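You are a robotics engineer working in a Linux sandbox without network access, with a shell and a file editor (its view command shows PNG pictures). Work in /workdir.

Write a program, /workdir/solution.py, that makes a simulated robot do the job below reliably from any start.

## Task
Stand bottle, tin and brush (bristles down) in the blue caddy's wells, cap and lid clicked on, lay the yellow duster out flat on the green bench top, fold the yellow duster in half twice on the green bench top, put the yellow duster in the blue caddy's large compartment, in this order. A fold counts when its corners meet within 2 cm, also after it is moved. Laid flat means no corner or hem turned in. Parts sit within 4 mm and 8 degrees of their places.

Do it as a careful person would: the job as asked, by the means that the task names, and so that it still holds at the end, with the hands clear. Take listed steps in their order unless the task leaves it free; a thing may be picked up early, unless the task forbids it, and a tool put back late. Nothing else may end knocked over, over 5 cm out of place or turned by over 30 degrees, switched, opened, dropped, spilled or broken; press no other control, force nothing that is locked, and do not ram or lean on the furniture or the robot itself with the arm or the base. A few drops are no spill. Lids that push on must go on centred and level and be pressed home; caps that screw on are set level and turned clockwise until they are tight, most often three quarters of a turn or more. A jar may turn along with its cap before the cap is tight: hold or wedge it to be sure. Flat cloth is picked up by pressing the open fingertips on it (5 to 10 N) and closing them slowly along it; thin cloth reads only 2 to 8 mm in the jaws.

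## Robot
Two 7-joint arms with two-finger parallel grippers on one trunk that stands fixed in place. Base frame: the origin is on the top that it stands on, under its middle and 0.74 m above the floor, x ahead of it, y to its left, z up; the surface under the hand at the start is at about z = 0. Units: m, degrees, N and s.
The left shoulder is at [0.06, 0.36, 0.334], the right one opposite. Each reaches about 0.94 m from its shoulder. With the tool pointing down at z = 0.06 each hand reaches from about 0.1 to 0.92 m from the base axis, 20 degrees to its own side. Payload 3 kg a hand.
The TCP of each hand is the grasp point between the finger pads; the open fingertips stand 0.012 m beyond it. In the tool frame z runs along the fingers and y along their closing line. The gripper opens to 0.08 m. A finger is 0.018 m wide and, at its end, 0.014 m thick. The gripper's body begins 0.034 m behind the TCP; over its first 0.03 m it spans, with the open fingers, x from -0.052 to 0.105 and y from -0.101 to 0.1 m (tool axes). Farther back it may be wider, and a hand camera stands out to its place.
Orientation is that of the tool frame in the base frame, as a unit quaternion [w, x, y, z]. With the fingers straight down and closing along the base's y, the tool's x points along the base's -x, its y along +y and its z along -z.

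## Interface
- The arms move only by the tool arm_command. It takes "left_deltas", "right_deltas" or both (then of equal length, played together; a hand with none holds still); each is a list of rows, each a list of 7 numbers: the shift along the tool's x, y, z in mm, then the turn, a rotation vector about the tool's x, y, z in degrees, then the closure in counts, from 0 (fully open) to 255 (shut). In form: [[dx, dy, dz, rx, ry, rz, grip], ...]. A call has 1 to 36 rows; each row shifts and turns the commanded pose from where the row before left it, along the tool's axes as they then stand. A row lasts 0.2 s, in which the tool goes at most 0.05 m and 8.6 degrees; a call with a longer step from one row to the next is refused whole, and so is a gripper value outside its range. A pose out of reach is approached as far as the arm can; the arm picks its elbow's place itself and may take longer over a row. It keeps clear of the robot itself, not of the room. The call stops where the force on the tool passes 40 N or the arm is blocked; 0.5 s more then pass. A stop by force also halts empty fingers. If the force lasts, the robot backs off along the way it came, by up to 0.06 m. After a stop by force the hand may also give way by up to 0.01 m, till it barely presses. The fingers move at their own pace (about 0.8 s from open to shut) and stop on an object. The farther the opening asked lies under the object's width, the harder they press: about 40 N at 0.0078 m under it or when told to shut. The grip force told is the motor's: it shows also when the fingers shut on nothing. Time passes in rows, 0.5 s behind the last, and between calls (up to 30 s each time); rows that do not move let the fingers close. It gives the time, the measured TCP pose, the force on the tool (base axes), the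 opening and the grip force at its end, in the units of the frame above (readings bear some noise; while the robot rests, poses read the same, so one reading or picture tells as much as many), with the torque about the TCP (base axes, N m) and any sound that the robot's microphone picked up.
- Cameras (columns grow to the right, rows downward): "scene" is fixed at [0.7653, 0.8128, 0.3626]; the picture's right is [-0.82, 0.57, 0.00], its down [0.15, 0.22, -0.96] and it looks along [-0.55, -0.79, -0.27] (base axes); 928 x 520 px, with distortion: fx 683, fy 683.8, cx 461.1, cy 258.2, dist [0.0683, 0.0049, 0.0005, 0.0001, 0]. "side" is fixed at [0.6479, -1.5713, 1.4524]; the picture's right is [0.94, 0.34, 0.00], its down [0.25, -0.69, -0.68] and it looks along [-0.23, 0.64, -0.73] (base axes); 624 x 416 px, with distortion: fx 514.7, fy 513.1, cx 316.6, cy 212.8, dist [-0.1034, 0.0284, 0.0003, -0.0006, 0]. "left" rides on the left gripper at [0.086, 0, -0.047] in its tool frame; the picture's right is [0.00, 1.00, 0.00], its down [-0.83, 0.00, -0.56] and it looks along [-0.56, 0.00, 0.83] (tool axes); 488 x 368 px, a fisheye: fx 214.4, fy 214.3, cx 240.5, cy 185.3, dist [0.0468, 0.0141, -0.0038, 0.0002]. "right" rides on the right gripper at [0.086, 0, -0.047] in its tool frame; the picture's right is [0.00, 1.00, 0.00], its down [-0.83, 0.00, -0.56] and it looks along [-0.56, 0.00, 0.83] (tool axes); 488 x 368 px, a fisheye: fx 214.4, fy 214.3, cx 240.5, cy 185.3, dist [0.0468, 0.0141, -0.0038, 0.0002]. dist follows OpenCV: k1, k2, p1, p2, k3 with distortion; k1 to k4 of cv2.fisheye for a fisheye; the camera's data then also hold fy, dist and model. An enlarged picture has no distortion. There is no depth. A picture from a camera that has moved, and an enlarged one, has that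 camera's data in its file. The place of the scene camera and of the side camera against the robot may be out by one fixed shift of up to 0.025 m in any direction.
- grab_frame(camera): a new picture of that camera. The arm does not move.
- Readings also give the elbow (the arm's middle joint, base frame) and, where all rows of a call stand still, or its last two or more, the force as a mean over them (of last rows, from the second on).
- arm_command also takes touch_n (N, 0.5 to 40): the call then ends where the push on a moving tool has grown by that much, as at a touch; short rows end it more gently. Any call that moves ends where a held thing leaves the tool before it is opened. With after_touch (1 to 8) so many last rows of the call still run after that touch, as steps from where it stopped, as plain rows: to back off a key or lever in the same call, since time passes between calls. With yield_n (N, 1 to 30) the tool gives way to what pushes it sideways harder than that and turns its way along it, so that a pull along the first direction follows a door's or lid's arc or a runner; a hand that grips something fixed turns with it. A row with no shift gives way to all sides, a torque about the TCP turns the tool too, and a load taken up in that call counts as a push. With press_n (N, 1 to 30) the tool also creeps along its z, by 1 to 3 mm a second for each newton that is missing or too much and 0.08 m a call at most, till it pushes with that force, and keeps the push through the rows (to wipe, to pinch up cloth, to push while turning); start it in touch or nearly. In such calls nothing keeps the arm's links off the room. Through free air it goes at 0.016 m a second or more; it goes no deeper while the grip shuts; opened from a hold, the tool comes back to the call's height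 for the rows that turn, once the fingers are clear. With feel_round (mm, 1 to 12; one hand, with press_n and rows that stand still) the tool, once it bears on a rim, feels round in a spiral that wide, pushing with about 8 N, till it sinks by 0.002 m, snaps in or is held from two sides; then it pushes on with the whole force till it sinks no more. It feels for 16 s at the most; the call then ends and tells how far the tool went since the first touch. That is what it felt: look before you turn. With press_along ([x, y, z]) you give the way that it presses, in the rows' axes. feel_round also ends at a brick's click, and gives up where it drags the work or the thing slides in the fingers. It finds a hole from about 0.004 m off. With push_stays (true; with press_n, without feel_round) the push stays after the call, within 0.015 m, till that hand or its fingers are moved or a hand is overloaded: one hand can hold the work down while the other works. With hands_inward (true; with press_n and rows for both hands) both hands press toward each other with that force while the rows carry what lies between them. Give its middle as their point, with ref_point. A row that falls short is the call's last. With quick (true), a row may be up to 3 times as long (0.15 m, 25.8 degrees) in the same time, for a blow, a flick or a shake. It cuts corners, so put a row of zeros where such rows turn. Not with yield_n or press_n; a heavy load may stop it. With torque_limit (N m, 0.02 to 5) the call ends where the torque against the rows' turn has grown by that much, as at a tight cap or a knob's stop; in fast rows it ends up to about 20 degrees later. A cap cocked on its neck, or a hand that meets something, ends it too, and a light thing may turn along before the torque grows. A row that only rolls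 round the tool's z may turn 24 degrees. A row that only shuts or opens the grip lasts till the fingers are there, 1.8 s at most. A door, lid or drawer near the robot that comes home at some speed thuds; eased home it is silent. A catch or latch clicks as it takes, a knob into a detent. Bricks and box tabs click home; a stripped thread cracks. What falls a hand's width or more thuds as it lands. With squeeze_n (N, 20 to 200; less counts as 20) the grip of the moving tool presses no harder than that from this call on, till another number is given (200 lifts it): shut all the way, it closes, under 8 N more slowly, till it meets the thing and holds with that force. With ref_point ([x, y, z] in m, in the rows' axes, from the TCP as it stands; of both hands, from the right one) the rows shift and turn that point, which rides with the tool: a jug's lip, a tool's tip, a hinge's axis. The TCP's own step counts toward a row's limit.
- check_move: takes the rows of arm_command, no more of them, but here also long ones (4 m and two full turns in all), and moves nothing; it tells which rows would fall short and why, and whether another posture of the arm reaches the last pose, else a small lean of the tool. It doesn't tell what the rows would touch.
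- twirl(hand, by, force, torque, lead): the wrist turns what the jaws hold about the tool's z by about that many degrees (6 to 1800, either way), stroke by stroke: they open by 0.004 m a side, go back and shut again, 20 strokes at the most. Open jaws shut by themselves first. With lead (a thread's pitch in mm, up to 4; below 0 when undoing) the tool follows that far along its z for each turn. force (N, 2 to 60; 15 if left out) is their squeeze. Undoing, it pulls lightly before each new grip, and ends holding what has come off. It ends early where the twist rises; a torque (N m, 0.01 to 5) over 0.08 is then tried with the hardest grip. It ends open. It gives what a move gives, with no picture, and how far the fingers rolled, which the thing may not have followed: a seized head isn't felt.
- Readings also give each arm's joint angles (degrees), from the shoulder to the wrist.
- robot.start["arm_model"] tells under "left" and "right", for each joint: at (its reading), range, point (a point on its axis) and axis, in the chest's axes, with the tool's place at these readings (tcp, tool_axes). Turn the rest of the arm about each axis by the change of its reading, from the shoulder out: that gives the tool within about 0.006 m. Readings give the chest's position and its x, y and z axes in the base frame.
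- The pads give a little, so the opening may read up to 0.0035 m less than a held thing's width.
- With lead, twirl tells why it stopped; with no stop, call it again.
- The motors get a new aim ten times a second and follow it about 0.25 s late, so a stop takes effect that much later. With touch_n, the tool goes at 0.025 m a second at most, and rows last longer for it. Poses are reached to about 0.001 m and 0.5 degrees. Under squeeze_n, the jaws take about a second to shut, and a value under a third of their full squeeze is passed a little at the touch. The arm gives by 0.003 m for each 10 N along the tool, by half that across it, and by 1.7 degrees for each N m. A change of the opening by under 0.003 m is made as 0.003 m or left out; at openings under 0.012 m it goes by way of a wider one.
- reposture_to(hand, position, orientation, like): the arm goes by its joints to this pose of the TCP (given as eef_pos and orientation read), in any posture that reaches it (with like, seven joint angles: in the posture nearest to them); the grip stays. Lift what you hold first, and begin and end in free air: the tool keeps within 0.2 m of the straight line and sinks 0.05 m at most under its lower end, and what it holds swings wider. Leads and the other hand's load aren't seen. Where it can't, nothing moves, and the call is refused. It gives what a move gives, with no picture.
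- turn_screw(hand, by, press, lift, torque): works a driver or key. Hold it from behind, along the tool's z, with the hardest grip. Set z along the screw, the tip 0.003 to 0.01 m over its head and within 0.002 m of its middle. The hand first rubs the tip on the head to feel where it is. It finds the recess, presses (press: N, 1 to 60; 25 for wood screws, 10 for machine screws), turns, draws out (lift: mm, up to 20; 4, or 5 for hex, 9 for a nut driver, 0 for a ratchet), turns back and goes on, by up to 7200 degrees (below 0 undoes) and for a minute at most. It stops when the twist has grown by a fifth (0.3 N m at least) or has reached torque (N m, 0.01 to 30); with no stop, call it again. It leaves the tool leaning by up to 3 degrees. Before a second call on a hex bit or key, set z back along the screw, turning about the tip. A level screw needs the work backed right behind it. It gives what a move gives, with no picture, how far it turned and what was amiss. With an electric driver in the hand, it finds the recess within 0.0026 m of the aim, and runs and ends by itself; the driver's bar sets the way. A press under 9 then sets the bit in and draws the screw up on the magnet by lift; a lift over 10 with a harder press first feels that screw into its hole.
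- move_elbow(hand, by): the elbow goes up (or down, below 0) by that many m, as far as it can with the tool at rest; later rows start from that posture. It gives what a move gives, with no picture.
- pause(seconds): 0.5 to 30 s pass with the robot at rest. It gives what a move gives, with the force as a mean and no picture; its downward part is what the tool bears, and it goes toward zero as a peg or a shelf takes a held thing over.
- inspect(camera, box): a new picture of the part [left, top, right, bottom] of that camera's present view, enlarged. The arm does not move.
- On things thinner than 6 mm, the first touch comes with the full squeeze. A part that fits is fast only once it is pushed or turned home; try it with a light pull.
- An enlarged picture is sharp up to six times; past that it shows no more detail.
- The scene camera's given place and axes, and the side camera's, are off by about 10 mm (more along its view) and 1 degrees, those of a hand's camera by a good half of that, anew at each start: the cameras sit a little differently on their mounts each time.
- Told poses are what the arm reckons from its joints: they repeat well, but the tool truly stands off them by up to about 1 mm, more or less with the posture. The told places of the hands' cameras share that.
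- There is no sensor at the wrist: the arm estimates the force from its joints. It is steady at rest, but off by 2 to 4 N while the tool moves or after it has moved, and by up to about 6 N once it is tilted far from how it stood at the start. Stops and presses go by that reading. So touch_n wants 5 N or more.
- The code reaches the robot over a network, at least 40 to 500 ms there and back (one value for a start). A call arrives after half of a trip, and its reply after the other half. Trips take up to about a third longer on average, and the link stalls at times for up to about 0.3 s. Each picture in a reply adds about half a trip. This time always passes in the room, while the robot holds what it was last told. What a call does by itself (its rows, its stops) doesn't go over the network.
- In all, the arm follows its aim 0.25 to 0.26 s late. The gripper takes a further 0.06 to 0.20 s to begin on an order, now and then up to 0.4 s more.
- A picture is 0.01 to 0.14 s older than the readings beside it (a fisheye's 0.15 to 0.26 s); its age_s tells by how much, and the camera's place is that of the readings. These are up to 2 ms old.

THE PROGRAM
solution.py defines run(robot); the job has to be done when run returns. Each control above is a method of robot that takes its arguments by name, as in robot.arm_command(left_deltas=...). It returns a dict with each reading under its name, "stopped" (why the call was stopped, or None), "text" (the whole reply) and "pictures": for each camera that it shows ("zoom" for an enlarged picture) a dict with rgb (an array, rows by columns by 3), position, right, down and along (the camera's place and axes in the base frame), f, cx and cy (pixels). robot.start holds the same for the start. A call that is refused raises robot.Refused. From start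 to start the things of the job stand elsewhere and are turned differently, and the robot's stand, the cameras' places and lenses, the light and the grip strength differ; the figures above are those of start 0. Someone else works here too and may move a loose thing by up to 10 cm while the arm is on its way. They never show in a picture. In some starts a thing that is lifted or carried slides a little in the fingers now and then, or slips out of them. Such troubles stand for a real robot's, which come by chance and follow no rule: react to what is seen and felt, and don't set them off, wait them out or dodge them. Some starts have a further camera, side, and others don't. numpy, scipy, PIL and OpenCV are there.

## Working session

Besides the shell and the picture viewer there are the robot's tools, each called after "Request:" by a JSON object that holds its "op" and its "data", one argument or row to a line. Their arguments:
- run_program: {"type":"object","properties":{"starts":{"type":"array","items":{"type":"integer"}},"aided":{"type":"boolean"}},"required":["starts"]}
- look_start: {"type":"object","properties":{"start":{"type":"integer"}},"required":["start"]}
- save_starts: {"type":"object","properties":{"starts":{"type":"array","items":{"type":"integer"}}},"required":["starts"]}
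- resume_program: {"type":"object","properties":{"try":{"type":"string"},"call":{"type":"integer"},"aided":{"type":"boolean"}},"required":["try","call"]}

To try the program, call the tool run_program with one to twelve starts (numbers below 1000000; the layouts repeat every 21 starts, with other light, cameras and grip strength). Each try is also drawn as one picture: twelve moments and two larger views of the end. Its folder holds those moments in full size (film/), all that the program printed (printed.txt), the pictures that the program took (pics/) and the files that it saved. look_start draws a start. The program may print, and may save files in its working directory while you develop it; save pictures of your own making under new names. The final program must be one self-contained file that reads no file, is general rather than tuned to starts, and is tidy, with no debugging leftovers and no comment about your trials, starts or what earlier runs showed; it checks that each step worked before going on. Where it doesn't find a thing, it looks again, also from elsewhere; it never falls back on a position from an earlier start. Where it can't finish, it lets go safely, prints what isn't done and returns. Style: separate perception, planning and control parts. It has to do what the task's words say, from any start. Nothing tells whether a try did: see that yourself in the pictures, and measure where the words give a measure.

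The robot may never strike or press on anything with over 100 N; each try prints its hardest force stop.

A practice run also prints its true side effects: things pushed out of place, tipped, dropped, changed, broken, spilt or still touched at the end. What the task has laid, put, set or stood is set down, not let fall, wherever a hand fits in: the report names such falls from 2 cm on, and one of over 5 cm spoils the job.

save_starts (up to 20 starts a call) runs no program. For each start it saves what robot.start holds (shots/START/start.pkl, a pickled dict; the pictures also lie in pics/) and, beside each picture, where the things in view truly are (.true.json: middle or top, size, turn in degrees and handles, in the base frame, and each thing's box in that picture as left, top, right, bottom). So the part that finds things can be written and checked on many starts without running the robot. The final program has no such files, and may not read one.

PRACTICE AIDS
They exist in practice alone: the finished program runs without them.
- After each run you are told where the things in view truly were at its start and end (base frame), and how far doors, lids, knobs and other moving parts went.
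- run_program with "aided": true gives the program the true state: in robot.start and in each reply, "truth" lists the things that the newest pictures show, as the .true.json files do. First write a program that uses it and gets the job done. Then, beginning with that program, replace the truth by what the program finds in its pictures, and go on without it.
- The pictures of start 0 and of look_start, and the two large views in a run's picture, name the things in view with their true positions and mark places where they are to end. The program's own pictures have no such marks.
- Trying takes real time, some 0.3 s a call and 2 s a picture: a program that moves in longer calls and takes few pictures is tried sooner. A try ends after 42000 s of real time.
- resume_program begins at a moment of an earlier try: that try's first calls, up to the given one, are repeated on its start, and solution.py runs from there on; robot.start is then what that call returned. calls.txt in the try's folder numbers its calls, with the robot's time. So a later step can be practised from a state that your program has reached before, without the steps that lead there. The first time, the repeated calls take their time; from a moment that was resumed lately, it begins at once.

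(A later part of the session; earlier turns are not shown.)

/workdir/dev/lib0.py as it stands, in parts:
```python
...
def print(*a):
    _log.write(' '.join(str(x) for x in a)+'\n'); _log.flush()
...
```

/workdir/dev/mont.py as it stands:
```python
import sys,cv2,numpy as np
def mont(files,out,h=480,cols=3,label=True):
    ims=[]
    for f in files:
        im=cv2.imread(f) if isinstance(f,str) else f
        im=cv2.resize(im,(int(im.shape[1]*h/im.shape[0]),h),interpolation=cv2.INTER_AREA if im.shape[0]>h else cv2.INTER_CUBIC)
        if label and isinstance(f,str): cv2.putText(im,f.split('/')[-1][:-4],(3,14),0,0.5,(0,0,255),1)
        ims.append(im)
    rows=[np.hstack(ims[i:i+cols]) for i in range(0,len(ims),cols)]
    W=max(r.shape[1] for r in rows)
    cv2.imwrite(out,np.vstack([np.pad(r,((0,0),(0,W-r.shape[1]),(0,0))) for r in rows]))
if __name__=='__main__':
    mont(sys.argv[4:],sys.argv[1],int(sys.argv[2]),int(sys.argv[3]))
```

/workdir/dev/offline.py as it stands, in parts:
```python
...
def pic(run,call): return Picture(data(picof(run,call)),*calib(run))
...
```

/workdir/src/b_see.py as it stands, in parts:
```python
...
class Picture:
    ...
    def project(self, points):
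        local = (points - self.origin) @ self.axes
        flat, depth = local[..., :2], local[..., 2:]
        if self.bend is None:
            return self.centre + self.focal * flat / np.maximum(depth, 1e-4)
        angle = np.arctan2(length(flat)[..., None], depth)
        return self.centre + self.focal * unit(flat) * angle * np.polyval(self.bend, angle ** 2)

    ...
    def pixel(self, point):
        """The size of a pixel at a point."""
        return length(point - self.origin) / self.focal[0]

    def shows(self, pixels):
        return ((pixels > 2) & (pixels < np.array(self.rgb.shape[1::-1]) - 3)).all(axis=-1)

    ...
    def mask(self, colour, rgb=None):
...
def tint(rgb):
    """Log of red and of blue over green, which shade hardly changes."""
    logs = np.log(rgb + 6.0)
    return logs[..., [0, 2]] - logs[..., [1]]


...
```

View /workdir/my/m.png

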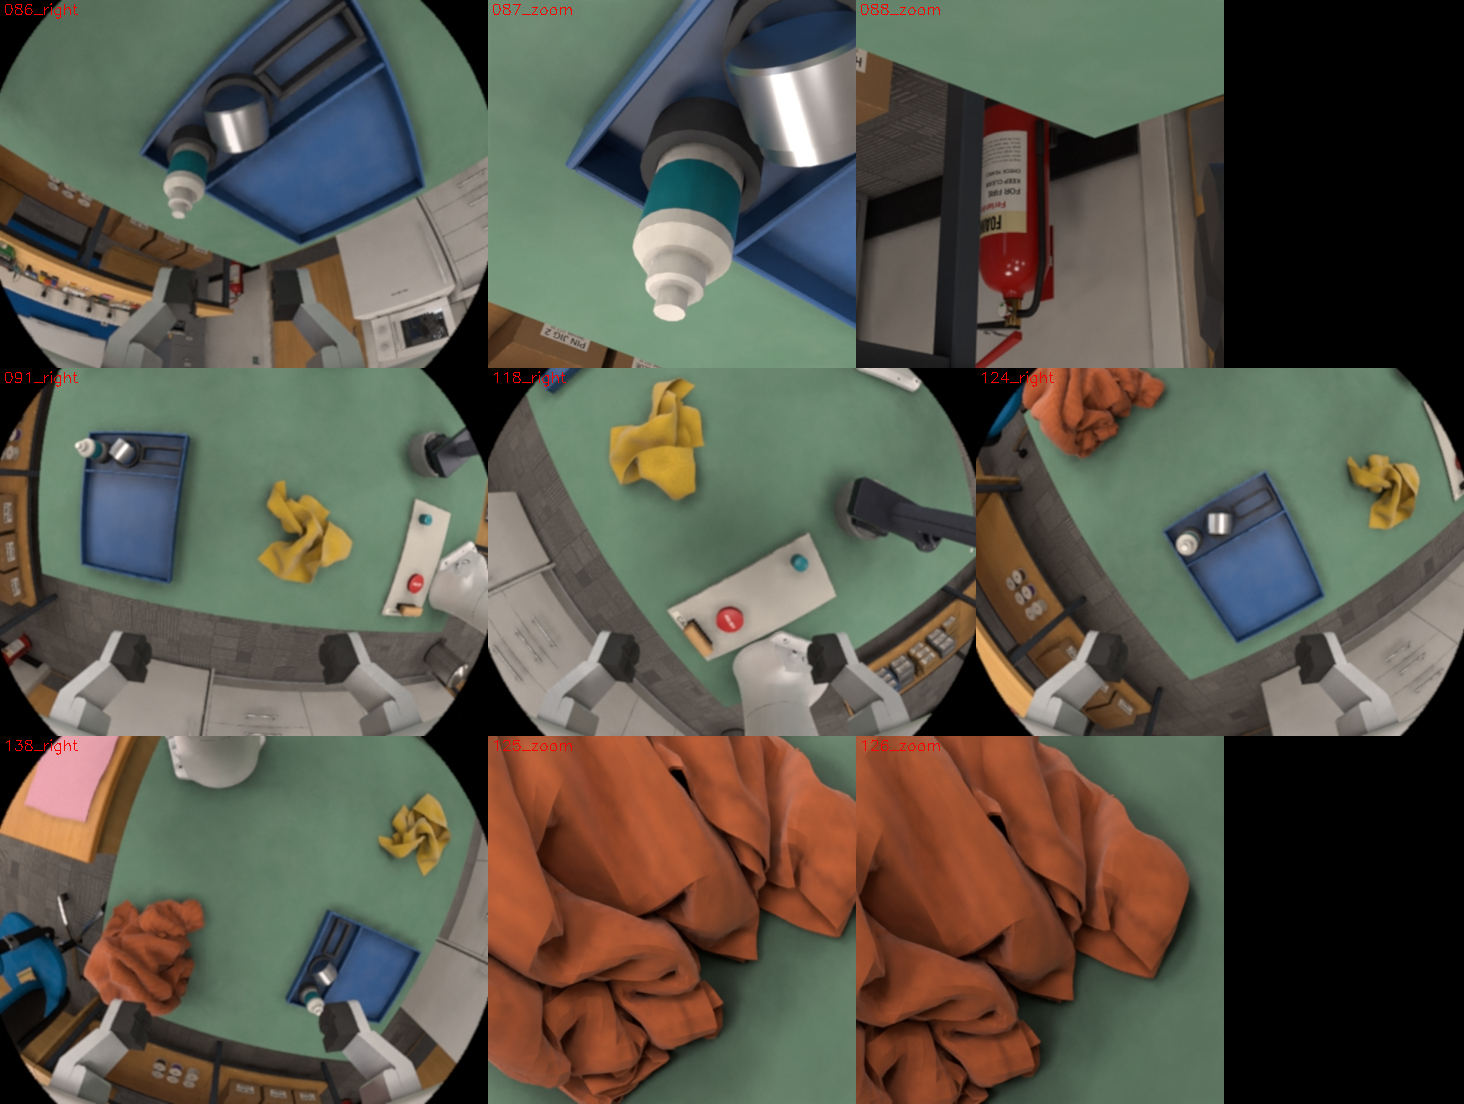

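```bash
cd /workdir; for f in runs/*/log.txt; do n=$(grep -E "T tin .* tilt ([2-9][0-9]|1[0-9][0-9])" $f | head -1); [ -n "$n" ] && echo $f $n; done; echo; for p in bottle brush cap lid; do echo $p $(for f in runs/*/log.txt; do grep -qE "T $p .* tilt ([2-9][0-9]|1[0-9][0-9])" $f && echo $f | cut -d/ -f2; done); done; cat dev/x40.py dev/x72.py | head -120
```

```text
runs/074_start18/log.txt T tin [ 0.6173 -0.0021 0.032 ] yaw 149.0 tilt 70
runs/075_start18/log.txt T tin [ 0.6166 -0.0014 0.031 ] yaw 149.0 tilt 69
runs/076_start20/log.txt T tin [0.5685 0.0523 0.024 ] yaw -43.0 tilt 90
runs/100_start55/log.txt T tin [0.6329 0.1379 0.03 ] yaw -68.0 tilt 81

bottle 074_start18 091_start21 091_start22
brush 026_start3 075_start19 091_start21 091_start22 092_start24 100_start56 100_start59
cap 091_start21 091_start22 092_start23
lid 076_start20 091_start21 091_start22 092_start23 092_start24
_run=run
def run(robot):
    "parts only; each is let go near its well"
    r=Spy(robot); G=globals(); rng=np.random.default_rng(r.k); left=dict(DROPS)
    trace(G,'see_parts','fit_askew'); trace(Packer,'pack','approach','pick','seat','carry','put_by','is_seated','press_home',enter=True); trace(Station,'study',enter=True)
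    fa=G['fit_askew']
    def fa2(views,name,near,known):
        o=fa(views,name,near,known)
        pickle.dump(([p.__dict__ for p in views],name,near,[(n,tuple(p)) for n,p in known],r.truth.get(TN[name])),open('study%d.pkl'%r.n,'wb'))
        if o: log('   ASKEW',name,o.carry([0,0,PARTS[name].height/2]).round(4),'tilt',round(np.degrees(np.arccos(o.axes[2,2]))),'true',r.at(name).round(4),r.truth[TN[name]]['tilt'])
        return o
    G['fit_askew']=fa2
    gr=Station.get_ready
    def gr2(st):
        gr(st); pickle.dump((st.eye.mount,st.eye.cast,tuple(st.scene.caddy),{k:v for k,v in robot.start.items() if k!='truth'}),open('/workdir/my/station%d.pkl'%r.k,'wb'))
    Station.get_ready=gr2
    carry=Packer.carry
    def carry2(s,name,grasp,target,height):
        o=carry(s,name,grasp,target,height)
        if o and height>.02 and left.get(name,0)>0:
            left[name]-=1; d=rng.uniform(.012,.045)*heading(rng.uniform(100,330) if name!='bottle' else rng.uniform(0,360)); log('   DROP',name,d)
            p=s.station.here.shifted(*d); s.go(p,STEADY,rest=1); s.go(p.but(gap=grasp.gap),rest=2); return None
        return o
    Packer.carry=carry2
    pack=Packer.pack
    def pack2(s,name):
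        try: pack(s,name)
        except Stuck as e: log('STUCK',e); s.station.clear_hands(); s.loose.remove(name)
    Packer.pack=pack2
    Folder.put_away=lambda s:None
    try: _run(r)
    except Exception: log(traceback.format_exc()); print('crash')
_run=run
def run(robot):
    "parts only; some are first turned upside down, by telling the program that they are"
    r=Spy(robot); G=globals(); fake={}
    def over(name,p):
        if name not in fake or p is None: return p
        return Place(*2*middle_of_part(name,p)-p.point,p.yaw,p.tilt,p.roll+180)
    sp,fa,rw=G['see_parts'],G['fit_askew'],G['right_way_round']
    G['see_parts']=lambda *a:{n:over(n,p) for n,p in sp(*a).items()}
    def fa2(views,name,near,known):
        o=fa(views,name,near,known)
        pickle.dump(([p.__dict__ for p in views],name,near,[(n,tuple(p)) for n,p in known],r.truth.get(TN[name])),open('study%d.pkl'%r.n,'wb'))
        if o: log('   ASKEW',name,middle_of_part(name,o).round(4),'tilt',round(angle_between(o.up,UP)),'true',r.at(name).round(4),r.truth[TN[name]]['tilt'])
        return over(name,o)
    G['fit_askew']=fa2
    se=Station.sight_end
    def se2(s,name):
        se(s,name); log('   END',name,round(angle_between(s.scene.parts[name].up,UP)),round(bearing(s.scene.parts[name].up)),'true',r.truth[TN[name]]['tilt'])
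        s.scene.parts[name]=over(name,s.scene.parts[name])
    Station.sight_end=se2
    pb=Packer.put_by
    def pb2(s,name,grasp):
        o=pb(s,name,grasp); s.eye.look()
        if name in fake:
            fake[name]+=1
            if r.truth[TN[name]]['tilt']>150 or fake[name]>=3: del fake[name]; log('   FAKE OFF',name,r.truth[TN[name]]['tilt'])
        return o
    Packer.put_by=pb2
    trace(G,'see_parts','fit_askew'); trace(Packer,'pack','approach','pick','seat','carry','put_by','is_seated','press_home',enter=True); trace(Station,'study',enter=True)
    gr=Station.get_ready
    def gr2(st):
        gr(st); pickle.dump((st.eye.mount,st.eye.cast,tuple(st.scene.caddy),{k:v for k,v in robot.start.items() if k!='truth'}),open('/workdir/my/station%d.pkl'%r.k,'wb'))
    Station.get_ready=gr2
    pack=Packer.pack
    def pack2(s,name):
        if name in FLIPS[r.k%2]:
            fake[name]=0; log('   FAKE ON',name)
            if name in s.scene.parts: s.scene.parts[name]=over(name,s.scene.parts[name])
        try: pack(s,name)
        except Stuck as e: log('STUCK',e); s.station.clear_hands(); s.loose.remove(name)
    Packer.pack=pack2
    Folder.put_away=lambda s:None
    try: _run(r)
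    except Exception: log(traceback.format_exc()); print('crash')
```

```bash
cd /workdir; ls dev
```

```text
a1.py
a10.py
a11.py
a12.py
a13.py
a14.py
a15.py
a16.py
a17.py
a18.py
a19.py
a2.py
a20.py
a21.py
a22.py
a23.py
a3.py
a4.py
a5.py
a6.py
a7.py
a8.py
a9.py
as.sh
b1.py
b2.py
b3.py
build.sh
c1.py
c2.py
cam0.py
cl.sh
clothhook.py
clothhook_old.py
cs.sh
e100.py
e96.py
e97.py
ed.py
f0.py
f1.py
fit0.py
fs.sh
hook.py
k1.py
k2.py
k3.py
k4.py
k5.py
lg.sh
lib0.py
lib1.py
looks.py
looks2.py
mont.py
offline.py
oview.py
p.py
p0.py
p1.py
r1.py
r2.py
rs.sh
see.sh
show.sh
v.sh
vs.sh
x26.py
x27.py
x29.py
x30.py
x31.py
x32.py
x33.py
x34.py
x35.py
x36.py
x37.py
x38.py
x39.py
x40.py
x41.py
x42.py
x43.py
x44.py
x45.py
x46.py
x49.py
x50.py
x51.py
x52.py
x53.py
x54.py
x55.py
x56.py
x58.py
x59.py
x60.py
x62.py
x63.py
x64.py
x65.py
x66.py
x67.py
x69.py
x71.py
x72.py
```

```bash
cd /workdir; cat dev/offline.py | head -40; ls runs/074_start18/pics runs/076_start20/pics 2>/dev/null | head -5; ls my/station*.pkl | tr '\n' ' '; cat runs/100_start55/pics/087_zoom.json
```

```text
import sys,json,pickle; sys.path.insert(0,'/workdir/dev')
from mont import mont
for f in ('a_common','b_see'): exec(open(f'/workdir/src/{f}.py').read())
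np.set_printoptions(precision=4,suppress=True,linewidth=200)
def data(path):
    d=json.load(open(path[:-4]+'.json')); d['rgb']=cv2.imread(path)[:,:,::-1].copy(); return d
def draw(p,P,scale=2,col=(0,0,255),im=None):
    if im is None: im=cv2.resize(p.rgb[:,:,::-1].astype(np.uint8),None,fx=scale,fy=scale,interpolation=cv2.INTER_CUBIC)
    for x,y in p.project(P):
        if abs(x)<3000 and abs(y)<3000: cv2.circle(im,(int((x+.5)*scale*16-8),int((y+.5)*scale*16-8)),16,col,-1,cv2.LINE_AA,4)
    return im
import glob,os
def picof(run,call):
    calls=[int(l.split()[0]) for l in open(run+'/calls.txt') if 'inspect' in l or 'grab' in l]
    files=[f for f in sorted(glob.glob(run+'/pics/*.png')) if '/000_' not in f]
    return files[calls.index(call)]
def piccalls(run): return [int(l.split()[0]) for l in open(run+'/calls.txt') if 'inspect' in l or 'grab' in l]
def calib(run):
    k=run.split('start')[-1]; f=f'/workdir/my/mount{k}.pkl'
    if not os.path.exists(f):
        P=[Picture(data(picof(run,c)),np.zeros(6)) for c in piccalls(run)[:7]]; cast=P[0].cast=bench_tint(P[0]); M,c,e=calibrate(P,find_caddy(P[0])); pickle.dump((M,cast),open(f,'wb'))
    return pickle.load(open(f,'rb'))
def pic(run,call): return Picture(data(picof(run,call)),*calib(run))
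def outlines(q,colours,scale=2):
    im=cv2.resize(q.rgb[:,:,::-1].astype(np.uint8),None,fx=scale,fy=scale)
    for c in colours:
        for o in blobs(q.mask(c),20): cv2.polylines(im,[(o*scale+scale/2-.5).astype(np.int32)],True,(255,0,255),1)
    return im
def show(ims,h=500,cols=3,out='my/m1.png'):
    for i,im in enumerate(ims): cv2.imwrite(f'/workdir/my/o{i}.png',im)
    os.system(f'python3 /workdir/dev/mont.py {out} {h} {cols} '+' '.join(f'/workdir/my/o{i}.png' for i in range(len(ims))))
runs/074_start18/pics:
000_left.json
000_left.png
000_right.json
000_right.png
my/station10.pkl my/station11.pkl my/station12.pkl my/station13.pkl my/station14.pkl my/station15.pkl my/station16.pkl my/station17.pkl my/station18.pkl my/station19.pkl my/station20.pkl my/station21.pkl my/station22.pkl my/station23.pkl my/station24.pkl my/station25.pkl my/station26.pkl my/station27.pkl my/station28.pkl my/station29.pkl my/station3.pkl my/station30.pkl my/station31.pkl my/station32.pkl my/station33.pkl my/station34.pkl my/station35.pkl my/station36.pkl my/station37.pkl my/station38.pkl my/station39.pkl my/station4.pkl my/station40.pkl my/station41.pkl my/station42.pkl my/station43.pkl my/station44.pkl my/station45.pkl my/station46.pkl my/station47.pkl my/station48.pkl my/station49.pkl my/station5.pkl my/station50.pkl my/station51.pkl my/station52.pkl my/station53.pkl my/station54.pkl my/station55.pkl my/station56.pkl my/station57.pkl my/station58.pkl my/station59.pkl my/station6.pkl my/station60.pkl my/station8.pkl my/station9.pkl {"position": [0.4509, -0.3504, 0.1838], "right": [-0.0072, 1.0, -0.0018], "down": [0.6553, 0.0061, 0.7554], "along": [0.7554, 0.0042, -0.6553], "f": 652.1, "cx": 435.0, "cy": 321.2, "age_s": 0.22}
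```

```bash
cd /workdir; cat > dev/t1.py <<'E'
exec(open('/workdir/dev/offline.py').read())
ims=[]
for run,calls in (('runs/100_start55',(71,72,75,97,98,99,100,109)),):
    for c in calls:
        q=pic(run,c)
        P=np.array([[.6329,.1379,.03]])
        x,y=q.project(P)[0]; r=int(.06/q.pixel(P[0]))
        print(c,x,y,r,q.rgb.shape)
        if not q.shows(np.array([x,y])): continue
        box=np.s_[max(0,int(y)-r):int(y)+r,max(0,int(x)-r):int(x)+r]
        t=tint(q.rgb)-q.cast
        a=cv2.resize(q.rgb[box][:,:,::-1].astype(np.uint8),(300,300))
        steel=((np.abs(t[...,0]-.3)<.15)&(np.abs(t[...,1]-.1)<.12)&(q.rgb.max(axis=2)>80)).astype(np.uint8)*255
        b=cv2.resize(np.dstack([steel,steel,np.maximum(steel,q.mask('cream')*255)])[box],(300,300))
        ims+=[a,b]
        print('  tint at centre',t[int(y),int(x)],q.rgb[int(y),int(x)],'cast',q.cast)
mont(ims,'my/m.png',300,4)
E
python3 dev/t1.py
```

```text
71 236.89726046834974 119.50976783809108 75 (368, 488, 3)
  tint at centre [0.2654 0.1589] [157.8947 151.9583 147.7103] cast [-0.2285 -0.1862]
72 423.6530053025717 114.90288651599005 228 (488, 488, 3)
  tint at centre [0.2657 0.1605] [183.052  176.1384 171.514 ] cast [-0.2285 -0.1862]
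75 122.6246328995458 82.76253342503104 28 (368, 488, 3)
  tint at centre [0.2407 0.1676] [250.5172 247.4037 242.7216] cast [-0.2285 -0.1862]
97 242.57002564998146 155.64501152770384 33 (368, 488, 3)
  tint at centre [0.2675 0.1626] [180.4306 173.2996 169.1184] cast [-0.2285 -0.1862]
98 771.7007655058063 821.3758260319843 130 (488, 488, 3)
99 691.067972431559 859.9601750387902 127 (488, 488, 3)
100 625.093682101615 916.2596281902344 135 (488, 488, 3)
109 323.3239609441752 236.82755024142259 27 (368, 488, 3)
  tint at centre [0.2708 0.1752] [177.0872 169.491  167.5731] cast [-0.2285 -0.1862]
```

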